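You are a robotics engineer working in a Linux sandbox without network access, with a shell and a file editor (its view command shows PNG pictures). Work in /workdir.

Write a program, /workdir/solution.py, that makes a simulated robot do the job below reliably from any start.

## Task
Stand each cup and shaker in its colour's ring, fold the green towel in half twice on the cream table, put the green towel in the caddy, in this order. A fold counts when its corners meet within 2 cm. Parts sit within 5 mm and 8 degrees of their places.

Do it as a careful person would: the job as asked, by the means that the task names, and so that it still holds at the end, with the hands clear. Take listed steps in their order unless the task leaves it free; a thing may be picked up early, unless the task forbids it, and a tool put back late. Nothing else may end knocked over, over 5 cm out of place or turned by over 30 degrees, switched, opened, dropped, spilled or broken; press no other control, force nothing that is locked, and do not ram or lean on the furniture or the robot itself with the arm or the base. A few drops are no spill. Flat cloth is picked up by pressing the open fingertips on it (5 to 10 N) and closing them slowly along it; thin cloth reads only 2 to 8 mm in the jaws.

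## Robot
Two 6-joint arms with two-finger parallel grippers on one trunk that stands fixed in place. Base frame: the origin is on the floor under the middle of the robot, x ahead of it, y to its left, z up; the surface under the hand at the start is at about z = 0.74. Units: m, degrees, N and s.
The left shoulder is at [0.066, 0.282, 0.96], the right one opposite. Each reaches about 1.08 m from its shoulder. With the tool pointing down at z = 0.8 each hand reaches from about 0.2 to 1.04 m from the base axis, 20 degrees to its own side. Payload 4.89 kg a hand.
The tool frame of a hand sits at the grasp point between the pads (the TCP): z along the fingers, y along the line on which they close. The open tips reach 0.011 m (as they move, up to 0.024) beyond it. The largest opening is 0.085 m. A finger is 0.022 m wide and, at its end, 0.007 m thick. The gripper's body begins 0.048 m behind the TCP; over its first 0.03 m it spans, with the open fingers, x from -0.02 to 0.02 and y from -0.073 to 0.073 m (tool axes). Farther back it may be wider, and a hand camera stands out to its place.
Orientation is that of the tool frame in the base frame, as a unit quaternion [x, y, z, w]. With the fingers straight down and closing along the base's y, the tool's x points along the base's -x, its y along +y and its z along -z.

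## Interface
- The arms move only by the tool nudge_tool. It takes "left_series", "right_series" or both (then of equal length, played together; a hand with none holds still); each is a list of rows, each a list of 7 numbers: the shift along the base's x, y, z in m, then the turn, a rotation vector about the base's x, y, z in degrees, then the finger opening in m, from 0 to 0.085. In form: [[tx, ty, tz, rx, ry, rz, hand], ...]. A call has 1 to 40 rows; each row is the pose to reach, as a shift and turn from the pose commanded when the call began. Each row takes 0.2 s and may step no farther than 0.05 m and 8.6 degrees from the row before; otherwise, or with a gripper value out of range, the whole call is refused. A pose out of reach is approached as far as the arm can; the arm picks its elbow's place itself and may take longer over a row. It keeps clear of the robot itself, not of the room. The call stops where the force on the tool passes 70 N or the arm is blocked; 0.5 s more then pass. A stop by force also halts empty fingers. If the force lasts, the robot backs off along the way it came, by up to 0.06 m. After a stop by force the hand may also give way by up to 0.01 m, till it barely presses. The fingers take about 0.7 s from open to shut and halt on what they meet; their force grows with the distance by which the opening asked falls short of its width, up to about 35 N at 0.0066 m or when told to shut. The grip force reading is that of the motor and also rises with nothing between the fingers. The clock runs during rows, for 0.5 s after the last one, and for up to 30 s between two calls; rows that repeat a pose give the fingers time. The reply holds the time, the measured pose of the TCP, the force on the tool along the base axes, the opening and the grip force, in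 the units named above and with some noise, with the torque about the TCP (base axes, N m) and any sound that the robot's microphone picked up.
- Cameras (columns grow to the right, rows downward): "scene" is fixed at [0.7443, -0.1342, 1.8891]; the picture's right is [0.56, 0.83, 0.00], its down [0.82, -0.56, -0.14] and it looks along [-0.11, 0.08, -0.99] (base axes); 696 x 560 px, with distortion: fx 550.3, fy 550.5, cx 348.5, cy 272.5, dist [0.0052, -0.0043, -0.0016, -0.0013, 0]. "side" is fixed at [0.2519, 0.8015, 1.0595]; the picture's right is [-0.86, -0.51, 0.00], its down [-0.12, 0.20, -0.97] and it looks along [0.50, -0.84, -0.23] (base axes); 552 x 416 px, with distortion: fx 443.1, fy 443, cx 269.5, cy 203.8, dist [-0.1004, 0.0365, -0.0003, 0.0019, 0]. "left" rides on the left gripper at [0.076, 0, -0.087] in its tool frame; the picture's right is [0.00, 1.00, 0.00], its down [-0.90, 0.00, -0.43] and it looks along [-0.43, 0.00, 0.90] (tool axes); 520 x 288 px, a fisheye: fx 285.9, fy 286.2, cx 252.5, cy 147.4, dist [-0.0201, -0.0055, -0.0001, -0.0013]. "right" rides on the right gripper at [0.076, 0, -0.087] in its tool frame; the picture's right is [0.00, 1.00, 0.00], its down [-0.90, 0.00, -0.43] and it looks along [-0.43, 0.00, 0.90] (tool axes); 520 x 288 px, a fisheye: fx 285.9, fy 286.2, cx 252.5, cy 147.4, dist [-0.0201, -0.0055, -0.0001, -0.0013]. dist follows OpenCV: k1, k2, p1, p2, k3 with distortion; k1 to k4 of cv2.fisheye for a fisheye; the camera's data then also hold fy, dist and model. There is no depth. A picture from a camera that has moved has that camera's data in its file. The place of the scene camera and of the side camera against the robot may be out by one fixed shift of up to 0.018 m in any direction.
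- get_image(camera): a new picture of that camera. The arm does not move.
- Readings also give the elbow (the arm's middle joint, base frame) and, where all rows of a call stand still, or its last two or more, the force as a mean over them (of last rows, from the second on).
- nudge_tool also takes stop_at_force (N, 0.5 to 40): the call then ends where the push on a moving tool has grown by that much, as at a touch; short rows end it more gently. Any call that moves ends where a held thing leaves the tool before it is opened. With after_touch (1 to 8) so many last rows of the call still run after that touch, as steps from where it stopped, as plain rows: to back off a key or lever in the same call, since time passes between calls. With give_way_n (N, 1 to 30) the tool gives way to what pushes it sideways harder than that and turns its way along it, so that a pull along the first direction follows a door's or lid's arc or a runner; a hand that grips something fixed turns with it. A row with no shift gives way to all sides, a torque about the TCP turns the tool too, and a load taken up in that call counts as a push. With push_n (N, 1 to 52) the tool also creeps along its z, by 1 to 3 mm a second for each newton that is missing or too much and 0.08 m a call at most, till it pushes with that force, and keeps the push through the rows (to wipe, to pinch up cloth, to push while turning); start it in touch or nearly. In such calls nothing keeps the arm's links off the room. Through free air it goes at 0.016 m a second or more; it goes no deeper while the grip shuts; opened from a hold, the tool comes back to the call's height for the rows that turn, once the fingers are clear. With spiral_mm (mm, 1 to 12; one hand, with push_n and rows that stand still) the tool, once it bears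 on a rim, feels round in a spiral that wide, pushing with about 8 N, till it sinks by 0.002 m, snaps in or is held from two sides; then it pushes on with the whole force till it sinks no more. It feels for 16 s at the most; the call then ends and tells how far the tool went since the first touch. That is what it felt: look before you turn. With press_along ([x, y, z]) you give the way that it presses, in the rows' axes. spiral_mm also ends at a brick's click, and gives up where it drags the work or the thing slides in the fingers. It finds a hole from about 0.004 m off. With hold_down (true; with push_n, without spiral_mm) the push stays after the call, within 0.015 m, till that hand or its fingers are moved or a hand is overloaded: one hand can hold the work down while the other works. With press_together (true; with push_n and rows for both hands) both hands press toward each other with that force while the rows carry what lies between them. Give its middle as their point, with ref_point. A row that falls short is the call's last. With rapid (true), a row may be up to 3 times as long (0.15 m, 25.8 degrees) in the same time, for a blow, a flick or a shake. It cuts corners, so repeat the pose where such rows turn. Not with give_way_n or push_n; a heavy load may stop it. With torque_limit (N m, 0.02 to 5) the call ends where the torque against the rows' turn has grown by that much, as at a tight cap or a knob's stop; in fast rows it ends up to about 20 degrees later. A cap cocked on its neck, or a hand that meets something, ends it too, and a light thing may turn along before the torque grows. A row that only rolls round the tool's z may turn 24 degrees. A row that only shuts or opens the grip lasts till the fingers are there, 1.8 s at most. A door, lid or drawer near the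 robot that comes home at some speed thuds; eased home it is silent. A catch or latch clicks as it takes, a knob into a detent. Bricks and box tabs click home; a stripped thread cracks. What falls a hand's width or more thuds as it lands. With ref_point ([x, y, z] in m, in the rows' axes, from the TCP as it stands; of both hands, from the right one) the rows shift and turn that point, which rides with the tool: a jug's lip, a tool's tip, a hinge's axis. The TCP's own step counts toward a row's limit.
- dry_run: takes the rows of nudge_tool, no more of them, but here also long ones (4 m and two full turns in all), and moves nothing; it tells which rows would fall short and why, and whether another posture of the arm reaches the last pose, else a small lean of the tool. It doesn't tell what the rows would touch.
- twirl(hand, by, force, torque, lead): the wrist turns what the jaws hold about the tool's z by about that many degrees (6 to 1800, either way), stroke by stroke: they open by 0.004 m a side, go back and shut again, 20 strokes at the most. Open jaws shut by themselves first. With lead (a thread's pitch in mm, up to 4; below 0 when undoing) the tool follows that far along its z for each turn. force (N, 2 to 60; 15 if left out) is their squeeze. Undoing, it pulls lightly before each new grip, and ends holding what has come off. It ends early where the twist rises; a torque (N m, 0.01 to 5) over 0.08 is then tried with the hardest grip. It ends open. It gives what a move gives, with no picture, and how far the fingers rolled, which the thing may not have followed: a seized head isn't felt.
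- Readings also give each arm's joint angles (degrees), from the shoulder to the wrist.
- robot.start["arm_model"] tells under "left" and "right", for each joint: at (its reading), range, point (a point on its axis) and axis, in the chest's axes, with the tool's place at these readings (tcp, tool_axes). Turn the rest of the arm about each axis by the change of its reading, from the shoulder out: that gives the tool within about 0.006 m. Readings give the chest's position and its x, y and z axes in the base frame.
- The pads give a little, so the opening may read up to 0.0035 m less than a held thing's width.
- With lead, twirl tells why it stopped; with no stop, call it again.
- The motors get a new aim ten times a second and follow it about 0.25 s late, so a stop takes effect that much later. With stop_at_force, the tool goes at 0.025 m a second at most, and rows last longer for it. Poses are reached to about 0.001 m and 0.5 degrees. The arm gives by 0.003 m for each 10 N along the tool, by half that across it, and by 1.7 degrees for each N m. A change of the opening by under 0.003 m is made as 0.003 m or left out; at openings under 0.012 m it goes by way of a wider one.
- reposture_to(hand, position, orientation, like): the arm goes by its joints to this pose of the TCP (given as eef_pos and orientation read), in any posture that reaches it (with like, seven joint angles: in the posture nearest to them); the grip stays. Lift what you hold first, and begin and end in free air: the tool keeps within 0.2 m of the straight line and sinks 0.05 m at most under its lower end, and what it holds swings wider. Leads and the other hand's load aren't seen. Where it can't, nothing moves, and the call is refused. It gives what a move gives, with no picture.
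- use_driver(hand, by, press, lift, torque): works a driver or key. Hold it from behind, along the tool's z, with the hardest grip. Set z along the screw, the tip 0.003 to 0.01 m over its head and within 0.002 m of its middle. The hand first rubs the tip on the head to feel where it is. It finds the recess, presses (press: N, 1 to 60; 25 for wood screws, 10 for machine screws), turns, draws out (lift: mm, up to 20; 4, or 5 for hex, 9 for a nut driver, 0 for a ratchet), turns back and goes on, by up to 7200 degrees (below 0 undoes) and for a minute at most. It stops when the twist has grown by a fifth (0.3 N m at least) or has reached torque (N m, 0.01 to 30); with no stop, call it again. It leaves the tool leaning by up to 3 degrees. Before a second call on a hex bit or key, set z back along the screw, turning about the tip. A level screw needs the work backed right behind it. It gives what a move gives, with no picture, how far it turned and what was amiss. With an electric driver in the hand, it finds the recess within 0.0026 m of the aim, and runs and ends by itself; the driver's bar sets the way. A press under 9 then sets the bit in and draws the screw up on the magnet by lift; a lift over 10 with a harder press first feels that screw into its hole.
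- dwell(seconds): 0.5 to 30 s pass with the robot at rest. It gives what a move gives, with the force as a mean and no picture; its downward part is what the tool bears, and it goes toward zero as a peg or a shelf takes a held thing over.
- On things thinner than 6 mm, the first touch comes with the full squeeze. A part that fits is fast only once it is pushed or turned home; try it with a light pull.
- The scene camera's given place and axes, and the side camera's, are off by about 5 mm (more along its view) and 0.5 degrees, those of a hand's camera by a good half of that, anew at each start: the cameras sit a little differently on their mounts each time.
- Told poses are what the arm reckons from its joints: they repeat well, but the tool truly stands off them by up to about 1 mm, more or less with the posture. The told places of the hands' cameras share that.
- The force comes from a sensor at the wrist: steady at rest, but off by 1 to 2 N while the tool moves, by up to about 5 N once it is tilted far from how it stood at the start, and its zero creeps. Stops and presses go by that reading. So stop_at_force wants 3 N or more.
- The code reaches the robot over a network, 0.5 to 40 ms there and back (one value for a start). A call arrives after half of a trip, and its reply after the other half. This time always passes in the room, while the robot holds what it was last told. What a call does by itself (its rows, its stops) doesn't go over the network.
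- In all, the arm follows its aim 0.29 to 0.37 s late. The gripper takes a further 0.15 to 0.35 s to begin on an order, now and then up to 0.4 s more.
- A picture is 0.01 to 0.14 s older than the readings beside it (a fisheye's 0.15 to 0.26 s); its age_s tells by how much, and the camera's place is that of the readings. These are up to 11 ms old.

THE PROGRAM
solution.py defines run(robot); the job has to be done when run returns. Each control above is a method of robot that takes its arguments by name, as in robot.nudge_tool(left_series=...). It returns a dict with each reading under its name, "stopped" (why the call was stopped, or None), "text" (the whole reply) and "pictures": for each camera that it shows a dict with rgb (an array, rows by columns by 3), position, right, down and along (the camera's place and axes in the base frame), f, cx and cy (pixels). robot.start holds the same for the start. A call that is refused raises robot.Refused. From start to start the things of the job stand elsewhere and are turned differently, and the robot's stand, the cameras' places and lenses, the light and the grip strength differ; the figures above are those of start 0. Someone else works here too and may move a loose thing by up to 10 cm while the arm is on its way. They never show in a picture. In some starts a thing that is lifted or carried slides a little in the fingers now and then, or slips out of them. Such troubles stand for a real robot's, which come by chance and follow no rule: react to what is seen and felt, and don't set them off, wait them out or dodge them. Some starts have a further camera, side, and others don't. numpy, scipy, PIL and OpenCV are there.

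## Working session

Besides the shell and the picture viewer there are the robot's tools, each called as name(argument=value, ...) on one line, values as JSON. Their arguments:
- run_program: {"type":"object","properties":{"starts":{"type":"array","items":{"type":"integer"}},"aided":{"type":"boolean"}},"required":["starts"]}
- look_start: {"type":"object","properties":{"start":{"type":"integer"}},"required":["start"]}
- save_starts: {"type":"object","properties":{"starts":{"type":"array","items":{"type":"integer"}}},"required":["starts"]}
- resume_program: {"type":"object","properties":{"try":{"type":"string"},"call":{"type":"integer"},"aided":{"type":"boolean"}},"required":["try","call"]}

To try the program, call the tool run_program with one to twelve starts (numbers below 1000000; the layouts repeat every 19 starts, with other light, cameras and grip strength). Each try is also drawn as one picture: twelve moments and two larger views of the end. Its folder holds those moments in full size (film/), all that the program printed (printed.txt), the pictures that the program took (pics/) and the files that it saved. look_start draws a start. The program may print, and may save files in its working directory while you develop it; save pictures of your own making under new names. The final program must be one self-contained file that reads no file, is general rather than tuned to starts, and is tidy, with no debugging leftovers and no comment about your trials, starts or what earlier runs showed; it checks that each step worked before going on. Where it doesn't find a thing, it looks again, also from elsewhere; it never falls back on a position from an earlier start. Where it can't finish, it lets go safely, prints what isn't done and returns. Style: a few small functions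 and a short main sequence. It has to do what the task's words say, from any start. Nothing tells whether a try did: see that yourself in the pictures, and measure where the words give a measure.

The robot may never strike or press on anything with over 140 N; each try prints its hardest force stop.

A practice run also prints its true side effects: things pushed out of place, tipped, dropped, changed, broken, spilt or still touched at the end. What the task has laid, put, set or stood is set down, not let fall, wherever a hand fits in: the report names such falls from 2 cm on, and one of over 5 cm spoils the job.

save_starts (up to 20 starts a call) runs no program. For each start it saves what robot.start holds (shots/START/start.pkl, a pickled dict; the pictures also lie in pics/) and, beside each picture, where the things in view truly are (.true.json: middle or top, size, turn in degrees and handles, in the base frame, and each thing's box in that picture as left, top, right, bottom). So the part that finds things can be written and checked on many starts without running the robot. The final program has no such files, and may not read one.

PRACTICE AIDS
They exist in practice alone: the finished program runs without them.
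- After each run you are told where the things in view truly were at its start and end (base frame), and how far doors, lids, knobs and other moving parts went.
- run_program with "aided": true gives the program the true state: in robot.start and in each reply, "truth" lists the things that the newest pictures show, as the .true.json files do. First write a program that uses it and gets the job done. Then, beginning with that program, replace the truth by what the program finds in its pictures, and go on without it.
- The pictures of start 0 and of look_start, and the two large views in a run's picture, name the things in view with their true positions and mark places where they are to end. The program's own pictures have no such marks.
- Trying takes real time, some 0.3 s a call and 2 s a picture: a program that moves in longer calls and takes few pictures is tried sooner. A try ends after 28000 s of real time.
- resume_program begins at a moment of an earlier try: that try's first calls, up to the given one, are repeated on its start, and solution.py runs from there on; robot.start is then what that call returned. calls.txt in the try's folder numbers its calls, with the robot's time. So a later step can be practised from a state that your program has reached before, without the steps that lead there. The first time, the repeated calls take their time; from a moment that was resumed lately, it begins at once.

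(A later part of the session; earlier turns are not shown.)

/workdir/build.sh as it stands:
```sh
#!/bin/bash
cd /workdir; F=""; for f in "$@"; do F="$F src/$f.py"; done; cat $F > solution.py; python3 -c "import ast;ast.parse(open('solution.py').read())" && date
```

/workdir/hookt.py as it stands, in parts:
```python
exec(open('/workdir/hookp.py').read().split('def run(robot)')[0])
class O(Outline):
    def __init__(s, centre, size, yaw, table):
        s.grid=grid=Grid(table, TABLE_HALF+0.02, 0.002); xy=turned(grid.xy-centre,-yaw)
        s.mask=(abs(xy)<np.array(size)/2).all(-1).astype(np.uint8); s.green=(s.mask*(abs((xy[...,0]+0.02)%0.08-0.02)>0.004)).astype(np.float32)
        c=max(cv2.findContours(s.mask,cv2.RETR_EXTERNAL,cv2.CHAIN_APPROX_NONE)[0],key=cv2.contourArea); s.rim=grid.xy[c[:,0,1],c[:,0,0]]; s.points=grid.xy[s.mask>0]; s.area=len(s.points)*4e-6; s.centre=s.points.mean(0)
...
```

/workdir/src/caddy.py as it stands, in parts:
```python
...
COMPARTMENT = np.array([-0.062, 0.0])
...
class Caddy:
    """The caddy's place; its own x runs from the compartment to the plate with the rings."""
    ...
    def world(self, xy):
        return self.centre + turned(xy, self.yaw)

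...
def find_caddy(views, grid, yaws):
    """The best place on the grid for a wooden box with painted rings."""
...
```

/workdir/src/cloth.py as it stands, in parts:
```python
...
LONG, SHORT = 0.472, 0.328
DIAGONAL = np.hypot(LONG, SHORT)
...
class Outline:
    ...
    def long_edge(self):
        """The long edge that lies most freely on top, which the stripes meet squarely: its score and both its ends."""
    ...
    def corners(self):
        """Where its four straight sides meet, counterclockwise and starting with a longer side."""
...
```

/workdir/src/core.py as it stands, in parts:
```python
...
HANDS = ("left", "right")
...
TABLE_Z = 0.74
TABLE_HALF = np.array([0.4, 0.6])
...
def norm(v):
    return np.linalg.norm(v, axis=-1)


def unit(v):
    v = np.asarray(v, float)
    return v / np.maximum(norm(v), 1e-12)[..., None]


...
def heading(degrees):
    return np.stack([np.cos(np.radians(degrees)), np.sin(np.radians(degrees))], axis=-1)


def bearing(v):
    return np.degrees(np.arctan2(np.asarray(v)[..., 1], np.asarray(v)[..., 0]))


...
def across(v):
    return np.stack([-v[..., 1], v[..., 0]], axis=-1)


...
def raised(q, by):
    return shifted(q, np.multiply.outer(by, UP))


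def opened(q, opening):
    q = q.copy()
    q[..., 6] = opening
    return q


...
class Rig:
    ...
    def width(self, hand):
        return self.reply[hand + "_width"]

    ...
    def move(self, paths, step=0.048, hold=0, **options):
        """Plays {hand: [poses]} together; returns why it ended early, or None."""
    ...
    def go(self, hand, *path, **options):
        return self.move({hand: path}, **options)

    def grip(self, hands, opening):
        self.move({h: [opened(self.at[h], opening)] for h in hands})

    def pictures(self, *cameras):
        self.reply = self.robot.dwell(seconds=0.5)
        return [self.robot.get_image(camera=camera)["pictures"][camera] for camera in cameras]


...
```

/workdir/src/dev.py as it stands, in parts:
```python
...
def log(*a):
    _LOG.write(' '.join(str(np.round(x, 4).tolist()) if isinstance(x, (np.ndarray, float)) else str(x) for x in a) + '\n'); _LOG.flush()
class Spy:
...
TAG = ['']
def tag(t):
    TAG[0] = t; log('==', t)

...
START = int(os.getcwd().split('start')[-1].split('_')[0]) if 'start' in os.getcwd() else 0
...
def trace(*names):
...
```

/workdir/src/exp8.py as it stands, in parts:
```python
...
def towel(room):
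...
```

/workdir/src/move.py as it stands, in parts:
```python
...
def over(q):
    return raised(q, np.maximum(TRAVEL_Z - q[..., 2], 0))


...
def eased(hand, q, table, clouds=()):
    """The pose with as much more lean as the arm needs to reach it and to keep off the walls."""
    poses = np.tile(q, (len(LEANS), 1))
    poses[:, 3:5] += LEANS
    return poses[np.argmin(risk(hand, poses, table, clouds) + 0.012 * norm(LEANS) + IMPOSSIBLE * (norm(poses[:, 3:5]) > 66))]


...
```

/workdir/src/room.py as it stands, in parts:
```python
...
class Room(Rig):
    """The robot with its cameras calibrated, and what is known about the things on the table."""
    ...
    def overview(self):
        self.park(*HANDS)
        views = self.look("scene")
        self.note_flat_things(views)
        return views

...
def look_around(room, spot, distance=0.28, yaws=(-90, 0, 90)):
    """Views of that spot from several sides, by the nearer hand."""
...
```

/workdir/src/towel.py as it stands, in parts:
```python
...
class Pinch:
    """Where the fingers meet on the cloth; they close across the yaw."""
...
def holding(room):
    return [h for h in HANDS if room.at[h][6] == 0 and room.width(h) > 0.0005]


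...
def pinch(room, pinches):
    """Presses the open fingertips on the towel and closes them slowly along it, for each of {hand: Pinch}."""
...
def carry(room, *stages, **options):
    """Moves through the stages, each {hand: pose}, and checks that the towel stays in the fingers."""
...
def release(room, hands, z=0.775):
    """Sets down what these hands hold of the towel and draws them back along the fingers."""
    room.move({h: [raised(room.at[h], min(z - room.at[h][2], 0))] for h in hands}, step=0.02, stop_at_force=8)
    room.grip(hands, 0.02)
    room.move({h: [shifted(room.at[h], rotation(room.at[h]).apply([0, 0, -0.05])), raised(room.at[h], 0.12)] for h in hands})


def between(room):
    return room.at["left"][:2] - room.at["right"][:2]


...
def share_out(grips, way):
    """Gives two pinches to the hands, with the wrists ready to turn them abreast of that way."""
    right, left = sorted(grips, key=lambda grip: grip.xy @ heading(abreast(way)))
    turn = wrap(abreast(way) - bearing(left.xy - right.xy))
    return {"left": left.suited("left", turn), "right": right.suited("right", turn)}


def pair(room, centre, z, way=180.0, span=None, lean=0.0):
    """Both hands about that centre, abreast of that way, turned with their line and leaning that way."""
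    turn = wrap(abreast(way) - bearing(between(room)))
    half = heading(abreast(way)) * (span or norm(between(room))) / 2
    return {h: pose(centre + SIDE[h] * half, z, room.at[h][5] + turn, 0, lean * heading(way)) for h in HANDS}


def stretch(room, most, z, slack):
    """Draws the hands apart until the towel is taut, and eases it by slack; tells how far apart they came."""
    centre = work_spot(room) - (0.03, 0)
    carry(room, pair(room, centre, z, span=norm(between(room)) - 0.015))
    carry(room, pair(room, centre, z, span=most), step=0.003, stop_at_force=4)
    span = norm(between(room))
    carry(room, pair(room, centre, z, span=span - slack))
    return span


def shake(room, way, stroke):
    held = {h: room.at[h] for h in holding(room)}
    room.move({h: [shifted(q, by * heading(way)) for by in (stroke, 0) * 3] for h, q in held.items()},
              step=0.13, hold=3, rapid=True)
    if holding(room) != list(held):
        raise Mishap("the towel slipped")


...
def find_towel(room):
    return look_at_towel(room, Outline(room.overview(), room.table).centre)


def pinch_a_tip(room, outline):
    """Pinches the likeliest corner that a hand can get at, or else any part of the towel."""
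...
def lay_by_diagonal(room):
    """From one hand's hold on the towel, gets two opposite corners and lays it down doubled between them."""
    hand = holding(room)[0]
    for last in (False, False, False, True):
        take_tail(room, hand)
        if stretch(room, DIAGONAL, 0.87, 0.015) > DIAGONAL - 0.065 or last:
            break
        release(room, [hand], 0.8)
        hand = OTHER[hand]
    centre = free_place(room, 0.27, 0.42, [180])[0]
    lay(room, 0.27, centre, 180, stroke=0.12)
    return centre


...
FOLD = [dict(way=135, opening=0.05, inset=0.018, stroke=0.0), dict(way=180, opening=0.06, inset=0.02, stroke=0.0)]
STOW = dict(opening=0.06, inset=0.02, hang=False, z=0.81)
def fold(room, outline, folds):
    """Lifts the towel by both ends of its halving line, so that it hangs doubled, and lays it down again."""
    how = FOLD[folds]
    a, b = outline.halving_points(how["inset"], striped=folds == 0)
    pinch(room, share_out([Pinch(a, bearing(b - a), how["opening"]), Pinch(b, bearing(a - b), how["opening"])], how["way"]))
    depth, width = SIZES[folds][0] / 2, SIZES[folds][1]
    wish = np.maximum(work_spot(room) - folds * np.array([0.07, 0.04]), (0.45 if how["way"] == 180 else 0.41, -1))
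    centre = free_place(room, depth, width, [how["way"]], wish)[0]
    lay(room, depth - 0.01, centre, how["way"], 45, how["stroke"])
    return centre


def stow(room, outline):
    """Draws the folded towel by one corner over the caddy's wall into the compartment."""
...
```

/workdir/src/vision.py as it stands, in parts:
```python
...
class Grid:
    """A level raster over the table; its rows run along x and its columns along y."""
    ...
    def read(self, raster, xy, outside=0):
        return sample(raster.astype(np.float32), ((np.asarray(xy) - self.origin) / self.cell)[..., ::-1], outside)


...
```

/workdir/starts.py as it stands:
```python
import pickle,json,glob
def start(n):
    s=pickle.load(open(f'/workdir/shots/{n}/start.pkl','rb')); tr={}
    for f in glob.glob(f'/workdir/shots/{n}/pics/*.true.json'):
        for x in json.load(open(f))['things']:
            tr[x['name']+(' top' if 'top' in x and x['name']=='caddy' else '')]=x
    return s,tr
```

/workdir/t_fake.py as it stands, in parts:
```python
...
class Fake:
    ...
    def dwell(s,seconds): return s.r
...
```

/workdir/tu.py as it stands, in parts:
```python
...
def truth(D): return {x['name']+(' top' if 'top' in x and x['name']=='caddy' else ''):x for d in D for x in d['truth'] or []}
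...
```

View /workdir/v/o.png

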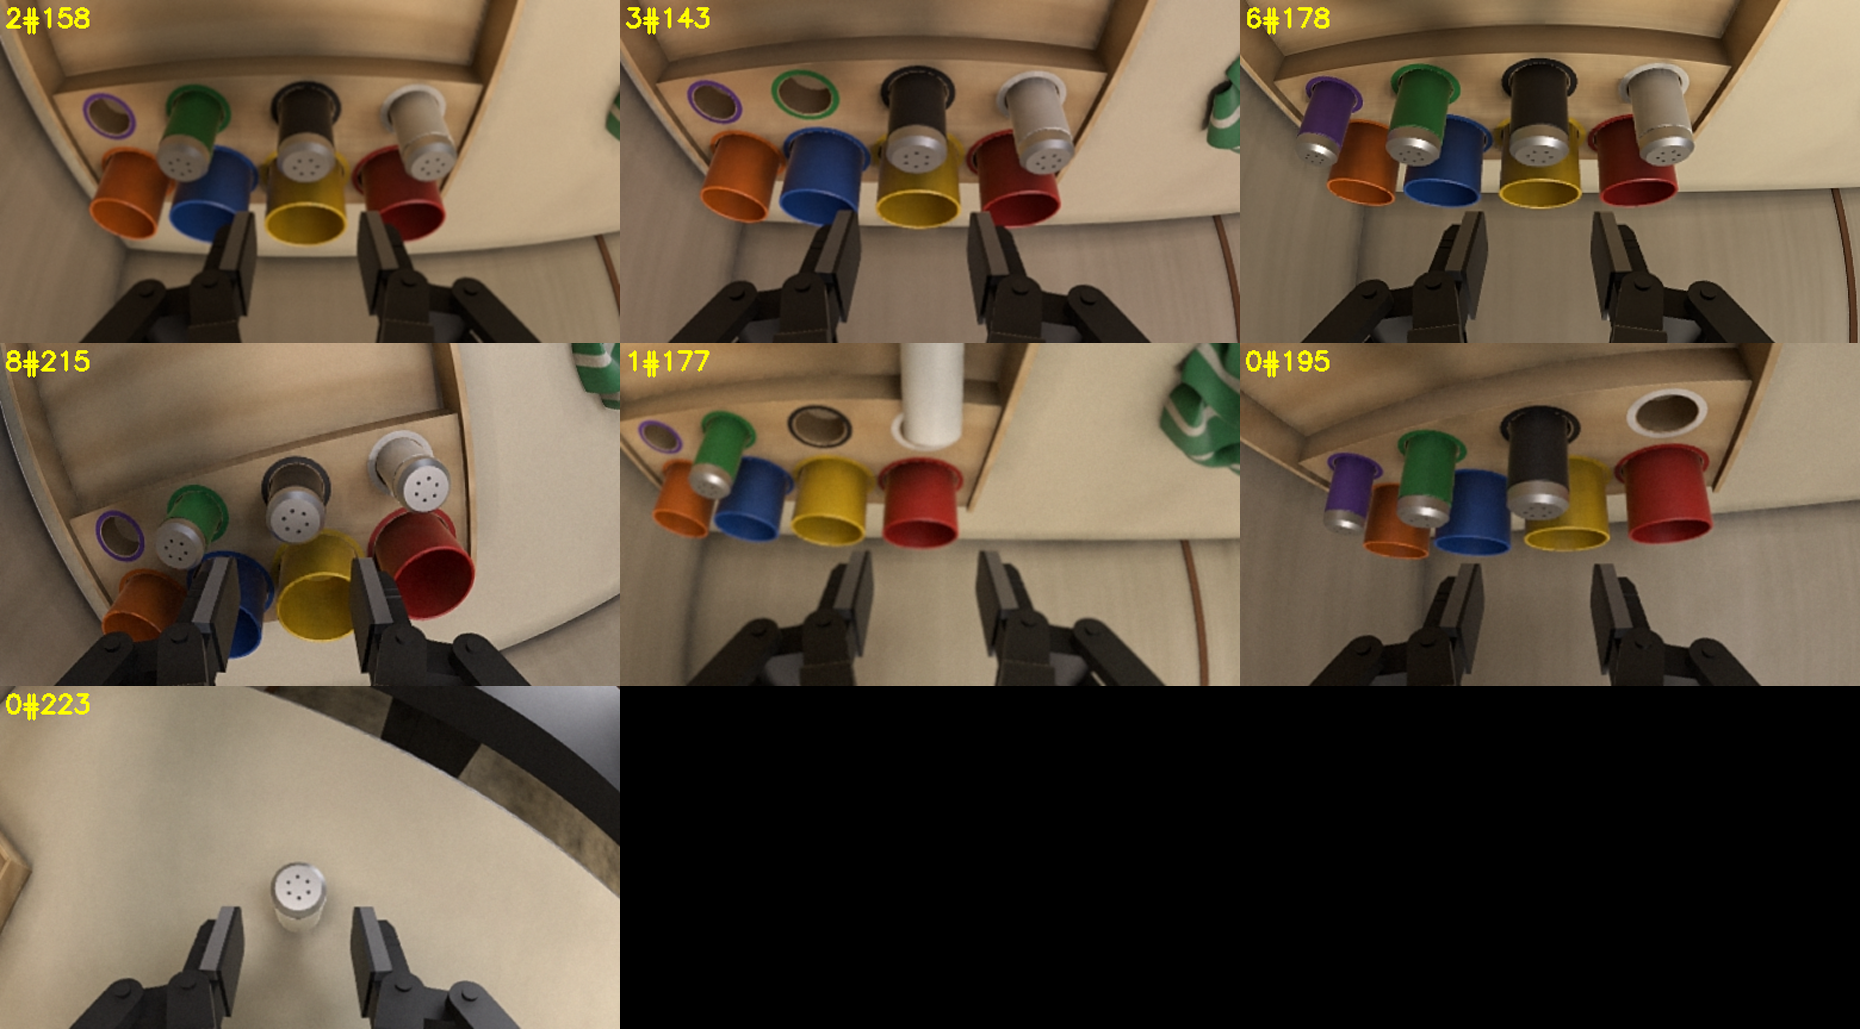

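```bash
cd /workdir && awk '/^#16[0-9] |^#17[0-7] /||(f&&/^(==|=>)/){print} /^#160 /{f=1} /^#177 /{exit}' runs/014_start1/log.txt | cut -c1-230; for s in 3 2 6 8; do grep -A3 "== .*stretch" runs/014_start$s/log.txt | grep -E "stop_at" | sed -e "s/real=[0-9]*//; s/{.*}//; s/the force on the tool changed by as much as was asked/STOP/" | cut -c1-190 | head -5; done; grep -h "70 N" runs/014_*/log.txt | cut -c1-250
```

```text
#160 nudge t=342.5 real=617   | r [0.6738, 0.2853, 0.8836] F[0.4, -0.1, -0.1] w0.0539
== P/move_piece/take/look_closely  right white shaker [0.69, 0.302, 0.776] [0.0, 0.0, 1.0] 
#161 dwell t=343.5 real=619 {'seconds': 0.5}  | l [0.4198, 0.4281, 1.0007] F[-0.3, -0.7, 0.1] w0.0851 | r [0.674, 0.2851, 0.8838] F[0.3, -0.3, 0.3] w0.0539
#162 pic right P/move_piece/take/look_closely
=> look_closely white shaker [0.688, 0.302, 0.78] [0.0, 0.0, 1.0]
#163 nudge t=344.5 real=621   | r [0.6775, 0.29, 0.8531] F[0.1, -0.4, -0.2] w0.0539
#164 nudge t=347.3 real=624 {'stop_at_force': 6}  | r [0.6836, 0.2975, 0.8027] F[0.1, 0.0, 0.2] w0.0539
#165 nudge t=348.9 real=625   | r [0.6836, 0.2975, 0.8027] F[0.1, 0.1, 0.1] w0.0319
=> take white shaker [-0.003, 0.0, -0.023] [0.38, -0.0, 0.925]
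== P/move_piece/insert  right white shaker [-0.003, 0.0, -0.023] [0.38, -0.0, 0.925] [0.775, -0.322, 0.805, -22.5, -0.0, 0.0, 0.042] 
== P/move_piece/insert/bring  right white shaker [-0.003, 0.0, -0.023] [0.38, -0.0, 0.925] [0.775, -0.322, 0.849, -22.5, -0.0, 0.0, 0.042] 
#166 nudge t=353.6 real=631   | r [0.7746, -0.3221, 0.8948] F[-0.4, 0.2, -0.8] w0.0319
#167 nudge t=356.2 real=634 {'stop_at_force': 5}  | r [0.774, -0.3223, 0.8491] F[-0.4, -0.3, -0.4] w0.0319
== P/move_piece/insert/look_in_hand  right white shaker [-0.003, 0.0, -0.023] [0.38, -0.0, 0.925] 
#168 dwell t=357.2 real=635 {'seconds': 0.5}  | l [0.4198, 0.428, 1.0007] F[0.2, -0.6, 0.6] w0.0851 | r [0.7741, -0.3222, 0.849] F[-0.4, -0.2, -0.6] w0.0319
#169 pic right P/move_piece/insert/look_in_hand
=> look_in_hand (white shaker [-0.003, -0.0, -0.024] [0.616, -0.0, 0.788], )
== P/move_piece/insert/set_down  right white shaker [-0.003, -0.0, -0.024] [0.616, -0.0, 0.788] white shaker [0.779, -0.322, 0.782] [0.0, 0.0, 1.0] 
#170 nudge t=359.0 real=639   | r [0.7668, -0.3217, 0.849] F[-0.3, -0.5, -0.4] w0.0319
#171 nudge t=362.2 real=643 {'stop_at_force': 4} stopped in row 14 (right hand): the force on the tool changed by as much as was asked; the | r [0.7662, -0.3223, 0.8181] F[-0.7, -0.3, 0.7] w0.0319
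#172 nudge t=374.1 real=662 {'push_n': 8, 'spiral_mm': 4, 'press_along': [0, 0, -1]} stopped in row 3 (right hand): it sank and bears again, or is held from two sides; the com | r [0.7686, -0.3246, 0.8124] F[-0.9, -0.5, 1.3] w0.03
#173 nudge t=375.3 real=664 {'stop_at_force': 4} stopped in row 3 (right hand): the force on the tool changed by as much as was asked; the  | r [0.7683, -0.3247, 0.8121] F[-0.9, -0.4, 0.9] w0.0319
#174 nudge t=376.7 real=665   | r [0.7692, -0.3248, 0.8124] F[-0.4, -0.6, 0.2] w0.0416
#175 nudge t=377.8 real=666   | r [0.7406, -0.3256, 0.8922] F[-0.9, -0.7, 0.1] w0.0420
== P/move_piece/look_closely  right white shaker [0.779, -0.322, 0.782] [0.0, 0.0, 1.0] 
#176 dwell t=378.9 real=667 {'seconds': 0.5}  | l [0.4198, 0.428, 1.0007] F[0.4, -0.5, -0.1] w0.0851 | r [0.7408, -0.3255, 0.8923] F[-0.7, -0.9, -0.3] w0.0420
#177 pic right P/move_piece/look_closely
#301 nudge t=563.2   stopped in row 15 (right hand): STOP; the | l [0.4661, 0.1384, 0.8701] F[0.6, -1.6, -0.7] w0.0027 | r [0.4662, -0.2879, 0.87] F[0.8, 2.5, 0.3] w0.0032
#323 nudge t=603.4   stopped in row 19 (left hand): STOP; the  | l [0.4656, 0.1721, 0.8697] F[0.6, -2.3, -0.5] w0.0027 | r [0.4653, -0.3213, 0.8701] F[1.4, 3.0, 0.4] w0.0025
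#345 nudge t=644.0   stopped in row 20 (left hand): STOP; the  | l [0.4669, 0.206, 0.87] F[0.7, -2.4, -0.5] w0.0032 | r [0.4663, -0.3562, 0.8694] F[1.4, 3.4, 0.3] w0.0025
#370 nudge t=688.9   stopped in row 6 (right hand): STOP; the  | l [0.4665, 0.1391, 1.0505] F[0.6, -2.1, -0.6] w0.0032 | r [0.4664, -0.29, 1.05] F[1.2, 2.5, 0.3] w0.0027
#414 nudge t=776.6   stopped in row 11 (left hand): STOP; the  | l [0.4654, 0.1263, 0.8698] F[0.8, -1.7, -0.4] w0.0047 | r [0.4667, -0.2769, 0.8696] F[1.2, 1.7, 0.4] w0.0027
#316 nudge t=612.4   stopped in row 27 (right hand): STOP; the | l [0.4498, 0.1748, 0.8692] F[-0.5, -3.2, 0.5] w0.0024 | r [0.4507, -0.3319, 0.8708] F[0.1, 3.0, -0.3] w0.0020
#338 nudge t=653.1   stopped in row 18 (left hand): STOP; the  | l [0.4501, 0.1753, 0.8692] F[-0.7, -2.9, -0.3] w0.0040 | r [0.4504, -0.3329, 0.8703] F[0.1, 3.3, -0.1] w0.0020
#361 nudge t=699.3   stopped in row 18 (left hand): STOP; the  | l [0.4509, 0.1417, 0.8703] F[0.1, -3.4, -0.5] w0.0040 | r [0.4499, -0.2977, 0.8707] F[0.5, 2.9, -0.2] w0.0032
#384 nudge t=743.7   stopped in row 14 (right hand): STOP; the | l [0.4504, 0.1356, 0.8698] F[-0.3, -3.1, -0.2] w0.0036 | r [0.4501, -0.2946, 0.8704] F[0.4, 2.3, -0.4] w0.0032
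#408 nudge t=784.8   stopped in row 10 (right hand): STOP; the | l [0.4499, 0.1349, 1.0505] F[-0.3, -2.9, -0.6] w0.0028 | r [0.4505, -0.2931, 1.0502] F[0.5, 2.9, -0.1] w0.0024
#344 nudge t=682.3   stopped in row 15 (left hand): STOP; the  | l [0.4591, 0.0711, 0.87] F[-0.4, -2.9, -0.5] w0.0023 | r [0.4583, -0.3733, 0.8696] F[1.4, 3.2, 0.3] w0.0044
#368 nudge t=732.7   stopped in row 16 (right hand): STOP; the | l [0.4582, 0.0556, 0.8707] F[-0.6, -3.2, -0.6] w0.0040 | r [0.4589, -0.3576, 0.87] F[0.9, 2.6, 0.5] w0.0040
#390 nudge t=773.7   stopped in row 21 (right hand): STOP; the | l [0.4585, 0.1131, 0.87] F[-0.4, -2.2, -0.4] w0.0036 | r [0.4582, -0.4159, 0.87] F[1.6, 3.2, -0.5] w0.0020
#434 nudge t=861.8   stopped in row 21 (left hand): STOP; the  | l [0.458, 0.0731, 0.8707] F[-0.7, -2.4, -0.5] w0.0023 | r [0.4584, -0.3743, 0.8699] F[0.5, 3.4, -0.1] w0.0036
#457 nudge t=910.8   stopped in row 16 (right hand): STOP; the | l [0.4585, 0.091, 0.8702] F[-0.3, -2.2, -0.3] w0.0036 | r [0.4584, -0.3927, 0.8697] F[1.5, 2.6, 0.0] w0.0032
#372 nudge t=689.5    | l [0.4544, 0.2879, 0.8696] F[-0.5, -3.5, -0.8] w0.0027 | r [0.4543, -0.2857, 0.8699] F[-0.2, 3.8, -0.8] w0.0027
#397 nudge t=735.2   stopped in row 7 (left hand): STOP; the c | l [0.4542, 0.2098, 1.0495] F[-0.7, -2.7, -0.8] w0.0105 | r [0.454, -0.2082, 1.05] F[0.0, 3.3, -1.3] w0.0027
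#423 nudge t=783.1    | l [0.4538, 0.2303, 1.0508] F[-0.7, -3.0, -1.2] w0.0020 | r [0.454, -0.2296, 1.0499] F[0.2, 2.8, -1.4] w0.0024
#448 nudge t=829.5   stopped in row 4 (left hand): STOP; the c | l [0.4546, 0.2261, 1.0492] F[-0.5, -2.1, -0.4] w0.0027 | r [0.4541, -0.224, 1.0491] F[0.4, 3.1, -1.0] w0.0024
#477 nudge t=885.3   stopped in row 6 (left hand): STOP; the c | l [0.4546, 0.2209, 1.0499] F[-0.4, -2.7, -0.8] w0.0027 | r [0.454, -0.2182, 1.0497] F[0.6, 4.1, -0.8] w0.0024
#720 nudge t=1381.7 real=2988  stopped in row 4 (left hand): the force on the tool passed its limit at 70 N (the readings | l [0.3268, 0.2592, 0.7645] F[-0.2, 0.5, 1.3] w0.0100
#479 nudge t=895.3 real=2480  stopped in row 4 (right hand): the force on the tool passed its limit at 70 N (the reading | r [0.3524, -0.3346, 0.7641] F[3.0, -0.8, 2.8] w0.0127
#488 nudge t=954.2 real=2144  stopped in row 4 (right hand): the force on the tool passed its limit at 70 N (the reading | r [0.3432, -0.335, 0.7641] F[-8.9, 1.4, 30.7] w0.0137
#424 nudge t=815.0 real=1583  stopped in row 5 (right hand): the force on the tool passed its limit at 70 N (the reading | l [0.5788, 0.1277, 0.7696] F[-0.6, 1.1, 5.2] w0.0036 | r [0.3334, -0.2511, 0.7645] F[1.9, -0.1, 1.7] w0.0000
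#430 nudge t=824.1 real=1620  stopped in row 5 (right hand): the force on the tool passed its limit at 70 N (the reading | r [0.3327, -0.2508, 0.7638] F[0.6, -0.6, 3.3] w0.0000
#459 nudge t=914.6 real=1685  stopped in row 2 (right hand): the force on the tool passed its limit at 70 N (the reading | l [0.5516, 0.1318, 0.7653] F[-0.6, -1.1, 4.2] w0.0276 | r [0.3194, -0.2516, 0.764] F[-1.0, -0.2, 1.0] w0.0276
```

```bash
cd /workdir && ls runs | cut -d_ -f1 | uniq -c | tr '\n' ' '; cat src/exp6.py; cat t_flat.py; grep -h "70 N" runs/014_start9/calls.txt | head -3 | cut -c1-600
```

```text
      1 002       6 003       3 004       3 005       8 006       1 007       1 008       1 009       8 011       8 012       8 013      12 014 trace('pinch', 'find_towel', 'look_at_towel', 'pinch_a_tip', 'take_tail', 'stretch', 'lay', 'take_ear', 'spread', 'release')
VAR = [dict(order=1, w=0.06, lean=45, press=0.002), dict(order=2, w=0.06, lean=45, press=0.002), dict(order=1, w=0.08, lean=45, press=0.003),
       dict(order=1, w=0.045, lean=25, press=0.002)][START % 4]
def corners(room, xy=None):
    c = np.array(room.robot.truth['green towel']['centre']) if xy is None else xy
    try: look_at_towel(room, c)
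    except Mishap: pass
    return np.array(room.robot.truth['green towel']['own_corners'])[:, :2]
def drape(room, a, b, depth, layers, end):
    u = unit(a - b); u = u * np.sign(u[0] + 0.3 * u[1]); b0 = bearing(u); span = norm(a - b) - 0.04; m = (a + b) / 2
    yaws = (0, 0) if b0 < 45 else (-180, 0)
    p = pair(m, b0, span, 0, yaws)
    pinch(room, {h: (p[h][:2], p[h][5]) for h in HANDS}, layers, VAR['w'], VAR['press']); log('WIDTHS', room.width('left'), room.width('right'))
    lay(room, span, depth, end, yaws, VAR['lean']); room.look('scene')
    release(room, HANDS)
def run(robot):
    room = Room(Spy(robot)); tr = room.robot.truth; T = room.table; log(VAR)
    for k in range(3):
        try:
            TAG[0] = 'T'; spread(room)
            tag('T flat'); c = corners(room, (T[0] - 0.14, middle_lane(room)))
            if tr['green towel']['lies_open'] < 0.85: continue
            tag('T fold1')
            if VAR['order'] == 1: drape(room, (c[0] + c[1]) / 2, (c[2] + c[3]) / 2, 0.24, 1, T[0] - 0.25)
            else: drape(room, (c[0] + c[3]) / 2, (c[2] + c[1]) / 2, 0.16, 1, T[0] - 0.25)
            c = corners(room, (T[0] - 0.14, middle_lane(room)))
            log('FOLD1', *((c[0] - c[1], c[3] - c[2]) if VAR['order'] == 1 else (c[0] - c[3], c[1] - c[2])))
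            tag('T fold2'); mid = c.mean(0)
            back = across(unit(c[0] + c[1] - c[2] - c[3] if VAR['order'] == 1 else c[0] + c[3] - c[1] - c[2])); back *= -np.sign(back[0])
            if VAR['order'] == 1: drape(room, mid, mid + 0.236 * back, 0.16, 2, T[0] - 0.22)
            else:
                room.go('left', rest_pose('left', T)); pinch(room, {'right': (mid + 0.09 * back, bearing(-back))}, 2, VAR['w'], VAR['press']); log('WIDTHS', room.width('right'))
                q = room.at['right']; y = middle_lane(room); e = T[0] - 0.25
                carry(room, {'right': raised(q, 0.2)}, *[{'right': pose((x, y), z, 90, 0, (-l, 0))} for x, z, l in ((e + 0.36, 1.02, 0), (e + 0.24, 0.97, 0), (e + 0.07, 0.82, 45), (e, 0.775, 45))], step=0.035)
                release(room, ['right'])
            c = corners(room, (T[0] - 0.14, middle_lane(room))); log('FOLD2', c - c.mean(0)); print('folded'); return
        except Mishap as e:
            log('MISHAP', e)
            if len(holding(room)) == 2: release(room, ['right'])
            for h in HANDS:
                if h not in holding(room): room.go(h, opened(over(room.at[h]), 0.06))
from tw import *
np.set_printoptions(precision=0)
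for run in sorted(glob.glob('runs/'+sys.argv[1])):
    for n,tag,cams,views,tr,T in looks(run):
        t=tr.get('green towel')
        if cams!=['left','right'] or t is None or t['lies_open']<0.85: continue
        o=Outline(views(),T); c=o.corners(); tc=np.array(t['own_corners'])[:,:2]; tc=tc[norm(c[:,None]-tc).argmin(1)]; d,sides=o.flaws(LONG,SHORT)
        st=[]
        for a,b in (c[:2],c[2:]):
            inw=across(unit(b-a)); m=(a+b)/2+0.018*inw; st.append((o.stripe_near(m,inw)-m)@unit(c[1]-c[0]))
        print(run.split('start')[1],n,'area %.2f open %.2f'%(o.area/LONG/SHORT,t['lies_open']),'true',norm(tc-c)*1e3,'miss',d*1e3,'sides',sides*1e3,'stripe',np.array(st)*1e3)
```

```bash
cd /workdir && cat src/exp5.py | cut -c1-220; for r in 011 012 013; do for d in runs/${r}_*; do echo -n "$d: "; grep -E "^#[0-9]+ pic left" $d/log.txt | awk '{printf "%s ", $NF}' | tr ' ' '\n' | grep -E "^[01]\.[0-9]+$" | tr '\n' ' '; echo; done; done 2>/dev/null | cut -c1-160; grep -h "70 N" runs/014_start9/* 2>/dev/null | head -2 | cut -c1-600
```

```text
NAMES = {'red cup': 'red picnic cup', 'yellow cup': 'yellow picnic cup', 'blue cup': 'blue picnic cup', 'orange cup': 'orange picnic cup',
         'white shaker': 'salt shaker', 'black shaker': 'pepper shaker', 'green shaker': 'herb shaker', 'purple shaker': 'spice shaker'}
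def run(robot):
    rig = Rig(Spy(robot)); tr = rig.robot.truth
    T = np.array(tr['cream table']['top'])[:2]; C = T + (0.065, -0.39)
    tag('survey')
    for yaws in ((-90, 0), (0, -100), (90, 90), (None, -170)):
        paths = {}
        if yaws[0] is not None: paths['left'] = [view_pose('left', at_height(T + (0.08, 0.36), 0.76), 0.28, yaws[0], T)]
        paths['right'] = [view_pose('right', at_height(C + (0.1, 0), 0.77), 0.25 if yaws[1] == 0 else 0.14, yaws[1], T)]
        log(*[p[0] for p in paths.values()])
        rig.move(paths); rig.pictures(*paths)
    rig.move({h: [rest_pose(h, T)] for h in HANDS}); rig.pictures('scene')
    def true(p):
        x = tr[NAMES[p.name]]; c = np.array(x['centre'])
        if x['tilt'] > 60:
            d = c[:2] - tr['cup board']['centre'][:2]; a = x['yaw'] + 90 * np.arange(4)
            return replace(p.lying(c, max(a, key=lambda a: heading(a) @ (d * (0.5, 1)))))
        return replace(p, centre=c, axis=UP)
    g = Grid(C + (0.118, 0), (0.062, 0.155), 0.006); plate = cKDTree(at_height(g.xy.reshape(-1, 2), 0.771))
    everything = CUPS + SHAKERS
    cups = [k for k in (3, 2, 1, 0) if tr[NAMES[everything[k].name]]['tilt'] < 3][:1]
    for k in cups + [4, 5]:
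        p = true(everything[k]); ring = p.standing(C + ((0.14, 0.0755)[k // 4], 0.105 - 0.07 * (k % 4)), 0.746)
        for hand in HANDS:
            p = true(everything[k])
            clouds = [(plate, 0.004), (cKDTree(np.vstack([true(x).cloud() for x in everything if x is not everything[k]])), 0.012)]
            goal = p.standing(T + (-0.24, 0), 0.74) if hand == 'left' else ring
            c, a, b = plan_move(hand, p, goal, T, clouds); tag(f'{p.name} {hand}'); log('PLAN', c, a, b)
            if c > IMPOSSIBLE: break
            rig.go(hand, *route(rig.at[hand], hover(a), T)); tag(f'{p.name} hover'); rig.pictures(hand)
            if rig.go(hand, a, stop_at_force=6): rig.go(hand, over(rig.at[hand])); break
            shut = 2 * p.top_radius - 0.007
            rig.grip([hand], shut); log('grip', rig.reply[hand + '_finger_force'])
            rig.go(hand, *route(rig.at[hand], raised(opened(b, shut), 0.036), T)); tag(f'{p.name} held'); rig.pictures(hand)
            log('true held', tr[NAMES[p.name]]['centre'], tr[NAMES[p.name]]['tilt'], 'want', goal.centre + 0.036 * UP)
            if not rig.go(hand, raised(opened(b, shut), 0.004), stop_at_force=4, step=0.003 if hand == 'right' else 0.02):
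                rig.go(hand, raised(opened(b, shut), -0.003), stop_at_force=4, step=0.002)
            rig.grip([hand], b[6]); rig.go(hand, hover(b)); tag(f'{p.name} left'); rig.pictures(hand)
            log('true put', tr[NAMES[p.name]]['centre'], tr[NAMES[p.name]]['tilt'], 'want', goal.centre)
            rig.go(hand, *route(rig.at[hand], rest_pose(hand, T), T))
runs/011_start19: 
runs/011_start21: 
runs/011_start22: 
runs/011_start25: 
runs/011_start30: 
runs/011_start32: 
runs/011_start34: 
runs/011_start35: 
runs/012_start1: 0.24 0.28 0.7 0.7 0.37 0.43 0.43 0.42 0.85 0.53 0.26 
runs/012_start11: 0.24 0.42 0.42 0.33 0.82 
runs/012_start12: 0.27 0.36 0.36 0.27 0.23 0.23 0.27 0.75 
runs/012_start13: 0.26 0.13 0.17 0.14 
runs/012_start2: 0.25 0.29 0.37 0.37 0.43 0.43 0.25 0.65 
runs/012_start6: 0.24 0.29 0.42 0.42 0.34 0.34 0.25 0.75 
runs/012_start7: 0.26 0.31 0.35 0.28 0.29 0.29 0.33 0.67 
runs/012_start8: 0.24 0.53 0.53 0.28 0.34 0.34 0.33 0.8 
runs/013_start1: 0.24 0.56 0.88 0.99 0.96 0.81 0.81 0.97 0.96 0.76 
runs/013_start12: 0.27 0.56 0.86 0.96 0.94 0.97 0.83 0.89 0.97 
runs/013_start15: 0.26 0.34 0.56 0.72 0.69 0.78 0.98 0.9 0.36 0.58 
runs/013_start2: 0.25 0.57 0.57 0.57 0.57 0.57 0.57 0.57 0.57 
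runs/013_start6: 0.24 0.57 0.26 0.54 0.82 0.83 0.76 0.96 
runs/013_start7: 0.26 0.28 0.33 0.52 0.5 0.49 0.72 0.31 0.57 
runs/013_start8: 0.24 0.64 0.61 0.36 0.99 0.81 0.98 0.51 0.26 0.26 
runs/013_start9: 0.25 0.56 0.81 0.81 0.8 0.98 0.82 0.97 0.94 
#459 nudge t=914.6 real=1685  stopped in row 2 (right hand): the force on the tool passed its limit at 70 N (the reading | l [0.5516, 0.1318, 0.7653] F[-0.6, -1.1, 4.2] w0.0276 | r [0.3194, -0.2516, 0.764] F[-1.0, -0.2, 1.0] w0.0276
```

```bash
cd /workdir && cat > src/exp9.py <<'E'
trace('pinch', 'find_towel', 'pinch_a_tip', 'take_tail', 'stretch', 'lay_by_diagonal', 'fold', 'stow')
def tc3(room): return np.array(room.robot.truth['green towel']['own_corners'])
def tc(room): return tc3(room)[:, :2]
RNG = np.random.default_rng(START + 100)
def pick(*a): return a[RNG.integers(len(a))]
def work_spot(room): return np.array([max(room.table[0] - 0.15, 0.55), room.caddy.centre[1] + 0.415])
def edge_lay(room, a, b):
    global PRESS
    inset, opening, press_n = style = pick((0.015, 0.05, 7), (0.011, 0.036, 7), (0.015, 0.05, 3.5), (0.007, 0.036, 7))
    span, finish, stroke = pick(0, 0.425, 0.445), pick('plain', 'dbf', 'high', 'out'), pick(0, 0.12)
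    along = unit(b - a); way = 0.0 if across(along)[0] < 0 else 180.0
    lean = pick(0, 50) if way == 0 else 0
    inwards = [unit(across(along) + along), unit(across(along) - along)]
    PRESS = press_n
    try: pinch(room, share_out([Pinch(c + inset * d, bearing(d), opening) for c, d in zip((a, b), inwards)], way))
    finally: PRESS = 7.0
    widths = [room.width(h) for h in HANDS]
    carry(room, {h: raised(room.at[h], 0.2) for h in HANDS})
    if span: carry(room, pair(room, work_spot(room), 1.05, span=span))
    else: span = -stretch(room, LONG - 0.01, 1.05, 0.004)
    centre, depth = work_spot(room), SHORT - 0.015
    def stage(back, z, lean=0.0, more=0.0): return pair(room, centre + (depth / 2 - back) * heading(way), z, way, norm(between(room)) + more, lean)
    top = TABLE_Z + depth + 0.07
    carry(room, stage(depth + 0.03, top))
    if stroke: shake(room, way, stroke)
    room.robot.dwell(seconds=1.0); tag('T hang'); room.pictures('scene'); c = tc3(room); tag('T')
    hang = np.sort(c[:, 2] - room.at['left'][2] + 0.024)[::-1]
    carry(room, stage(depth - 0.05, top - 0.08), stage(0.07, 0.83, lean), step=0.035)
    if finish == 'dbf': carry(room, stage(0, 0.81, lean), stage(0.025, 0.772, lean), stage(-0.01, 0.772, lean), step=0.02)
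    else: carry(room, stage(0, 0.8 if finish == 'high' else 0.775, lean), step=0.035)
    tag('T held'); room.pictures(*HANDS); tag('T')
    if finish == 'out':
        room.grip(HANDS, 0.014); room.move({h: [opened(q, 0.014)] for h, q in stage(-0.04, 0.772, lean, 0.05).items()}, step=0.02)
    release(room, HANDS, 0.8 if finish == 'high' else 0.775)
    return centre, dict(style=style, span=round(span, 3), finish=finish, stroke=stroke, way=way, lean=lean, widths=np.round(np.array(widths) * 1e3).tolist(), hang=np.round(hang * 1e3).tolist())
def errs(c): return np.round(1e3 * (norm(c - np.roll(c, -1, 0)) - (LONG, SHORT, LONG, SHORT))).tolist()
FOLD[0].update(way=315, opening=(0.03, 0.04)[START % 2]); FOLD[1].update(way=0, opening=(0.035, 0.05)[START // 2 % 2], inset=0.03); STOW.update(opening=0.05)
def run(robot):
    room = Room(Spy(robot)); room.caddy = find_caddy(room.overview(), Grid(room.table, TABLE_HALF, 0.004), np.arange(-180, 180, 6))
    spot, last, bad = None, None, 0
    while room.reply['t'] < 620:
        try:
            TAG[0] = 'T'
            if holding(room): spot = lay_by_diagonal(room)
            o = find_towel(room) if spot is None else look_at_towel(room, spot); c = tc(room); area = o.area / LONG / SHORT
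            if last: log('SAMPLE', dict(last, after=errs(c), area=round(area, 2), z=np.round(tc3(room)[:, 2] * 1e3 - 741).tolist(), n=room.robot.n))
            if room.reply['t'] > 430 and np.abs(errs(c)).max() < 25:
                for k in (0, 1):
                    o = look_at_towel(room, fold(room, o, k)); c = tc(room); log('FOLD', k, FOLD[k], np.round(1e3 * (np.array([c[0] - c[1], c[3] - c[2]]), c - c.mean(0))[k].ravel()))
                stow(room, o); tag('T end'); look_around(room, room.caddy.world(COMPARTMENT), 0.28, [0]); c = tc(room); log('STOW', np.round(1e3 * (c - c.mean(0)).ravel())); return
            score, a, b = o.long_edge(); bad = (bad + 1) * (area < 0.75)
            if last and area > 0.75:
                k = o.corners(); a, b = max((k[:2], k[2:]), key=lambda e: (e[0] + e[1]) @ heading(last['way'] + 180)); score = 1
                a, b = (o.points[np.argmin(norm(o.points - p))] for p in (a, b))
            last = None
            if score > 0.6 and area > 0.45 and bad < 4:
                spot, last = edge_lay(room, a, b); last.update(before=round(area, 2), off=[round(norm(c - p).min() * 1e3) for p in (a, b)])
            else: bad = 0; pinch_a_tip(room, o); spot = lay_by_diagonal(room)
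        except Mishap as e:
            log('MISHAP', e); spot = last = None
            if len(holding(room)) == 2: room.grip(['right'], 0.03)
            for h in HANDS:
                if h not in holding(room): room.go(h, opened(over(room.at[h]), 0.06))
E
python3 - <<'E'
s=open('/workdir/src/towel.py').read()
s=s.replace('''    centre = work_spot(room) - (0.03, 0)
    carry(room, pair(room, centre, z, span=norm''','''    centre = work_spot(room) - (0.09, 0)
    carry(room, pair(room, centre, z, span=norm''')
s=s.replace("if stretch(room, DIAGONAL, 0.87, 0.015) > DIAGONAL - 0.065 or last:","if stretch(room, DIAGONAL, 0.87, 0.015) > DIAGONAL - 0.075 or last:")
s=s.replace("wish = np.maximum(work_spot(room) - folds * np.array([0.07, 0.04]), (0.45 if how[\"way\"] == 180 else 0.41, -1))","wish = work_spot(room) - (0.05, 0) - folds * np.array([0.05, 0.04])")
open('/workdir/src/towel.py','w').write(s)
E
./build.sh core vision pieces caddy move plan room handle cloth towel dev exp9
cat > hook9.py <<'E'
src=open('/workdir/hookt.py').read().split('def run(robot)')[0].replace("exec(open('/workdir/hookp.py').read().split('def run(robot)')[0])","exec(open('/workdir/hookp.py').read().split('def run(robot)')[0])")
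exec(src)
_lat=look_at_towel
def look_at_towel(room,xy,hands=HANDS):
    try: _lat(room,xy,hands)
    except Mishap: pass
    return O(np.array(xy),(LONG,SHORT),90,room.table)
_run=run
def run(r):
    _run(r); print(START,len(BAD),*BAD[:3],sep='\n  '); os.system('grep -c SAMPLE log.txt; grep MISHAP log.txt | sort | uniq -c')
E
for s in 2 7 13; do python3 t_fake.py $s "$(cat hook9.py)" 2>&1 | tail -7 | cut -c1-150; done
```

```text
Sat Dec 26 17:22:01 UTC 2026
    if len(sys.argv)>2: exec(sys.argv[2],g)
                        ~~~~^^^^^^^^^^^^^^^
  File "<string>", line 2, in <module>
  File "<string>", line 1
    exec(open('/workdir/hookp.py').read().split('
                                                ^
SyntaxError: unterminated string literal (detected at line 1)
    if len(sys.argv)>2: exec(sys.argv[2],g)
                        ~~~~^^^^^^^^^^^^^^^
  File "<string>", line 2, in <module>
  File "<string>", line 1
    exec(open('/workdir/hookp.py').read().split('
                                                ^
SyntaxError: unterminated string literal (detected at line 1)
    if len(sys.argv)>2: exec(sys.argv[2],g)
                        ~~~~^^^^^^^^^^^^^^^
  File "<string>", line 2, in <module>
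  File "<string>", line 1
    exec(open('/workdir/hookp.py').read().split('
                                                ^
SyntaxError: unterminated string literal (detected at line 1)
```

```bash
cd /workdir && python3 - <<'E'
p=open('hookp.py').read().split('def run(robot)')[0]
t=open('hookt.py').read(); o=t[t.index('class O('):t.index('\ndef run(robot):')]
open('hook0.py','w').write(p+o+'\n')
s=open('hook9.py').read(); open('hook9.py','w').write("exec(open('/workdir/hook0.py').read())\n"+s[s.index('_lat=look'):])
E
for s in 2 7 13; do python3 t_fake.py $s "$(cat hook9.py)" 2>&1 | tail -7 | cut -c1-150; done
```

```text
17
2
  18
  T left wall -0.028 reach -0.031 0.028 roll 57 [7.5e-01 1.2e-01 7.7e-01 5.0e+01 0.0e+00 4.5e+01 1.0e-02]
  T right wall -0.028 reach 0.016 0.082 roll 42 [ 7.5e-01 -3.5e-01  7.7e-01  5.0e+01  0.0e+00 -4.5e+01  1.0e-02]
  T left wall -0.028 reach -0.031 -0.031 roll 56 [7.5e-01 1.2e-01 7.7e-01 5.0e+01 0.0e+00 4.5e+01 1.0e-02]
0
     67 MISHAP the towel lies where it cannot be pinched
7
  0
  16
  T right wall 0.117 reach 0.001 0.022 roll 41 [ 7.400e-01 -3.900e-01  9.000e-01  4.517e+01  1.290e+00 -4.500e+01
  2.000e-02]
  T right wall 0.117 reach 0.001 0.023 roll 40 [ 7.400e-01 -4.100e-01  9.000e-01  4.517e+01  1.290e+00 -4.500e+01
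  2.000e-02]
  T right wall 0.117 reach 0.001 0.022 roll 40 [ 7.400e-01 -4.000e-01  9.000e-01  4.517e+01  1.290e+00 -4.500e+01
  2.000e-02]
```

```bash
cd /workdir && python3 - <<'E'
s=open('src/exp9.py').read()
s=s.replace("room.caddy.centre[1] + 0.415","room.caddy.centre[1] + 0.44").replace("[opened(q, 0.014)] for h, q in stage(-0.04, 0.772, lean, 0.05)","[eased(h, opened(q, 0.014), room.table)] for h, q in stage(-0.035, 0.772, lean, 0.04)")
s=s.replace("log('MISHAP', e); spot = last = None","log('MISHAP', e); spot = last = None; stuck = 'cannot' in str(e)").replace("if score > 0.6 and area > 0.45 and bad < 4:","if score > 0.6 and area > 0.45 and bad < 4 and not stuck:").replace("else: bad = 0; pinch","else: bad = stuck = 0; pinch").replace("spot, last, bad = None, None, 0","spot, last, bad, stuck = None, None, 0, 0")
s=s.replace("np.arange(-180, 180, 6))\n","np.arange(-180, 180, 6))\n    room.caddy = Caddy(np.array(room.robot.truth['cream table']['top'][:2]) + (0.065, -0.39), 0.0)\n")
open('src/exp9.py','w').write(s)
E
./build.sh core vision pieces caddy move plan room handle cloth towel dev exp9; for s in 2 7 13; do python3 t_fake.py $s "$(cat hook9.py)" 2>&1 | tail -7 | cut -c1-150; done
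```

```text
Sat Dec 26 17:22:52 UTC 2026
17
2
  0
14
      1 MISHAP the towel lies where it cannot be pinched
7
  0
16
13
  1
  T right wall 0.118 reach -0.000 0.021 roll 42 [ 7.4e-01 -3.6e-01  9.0e-01  4.5e+01  0.0e+00 -4.5e+01  2.0e-02]
```

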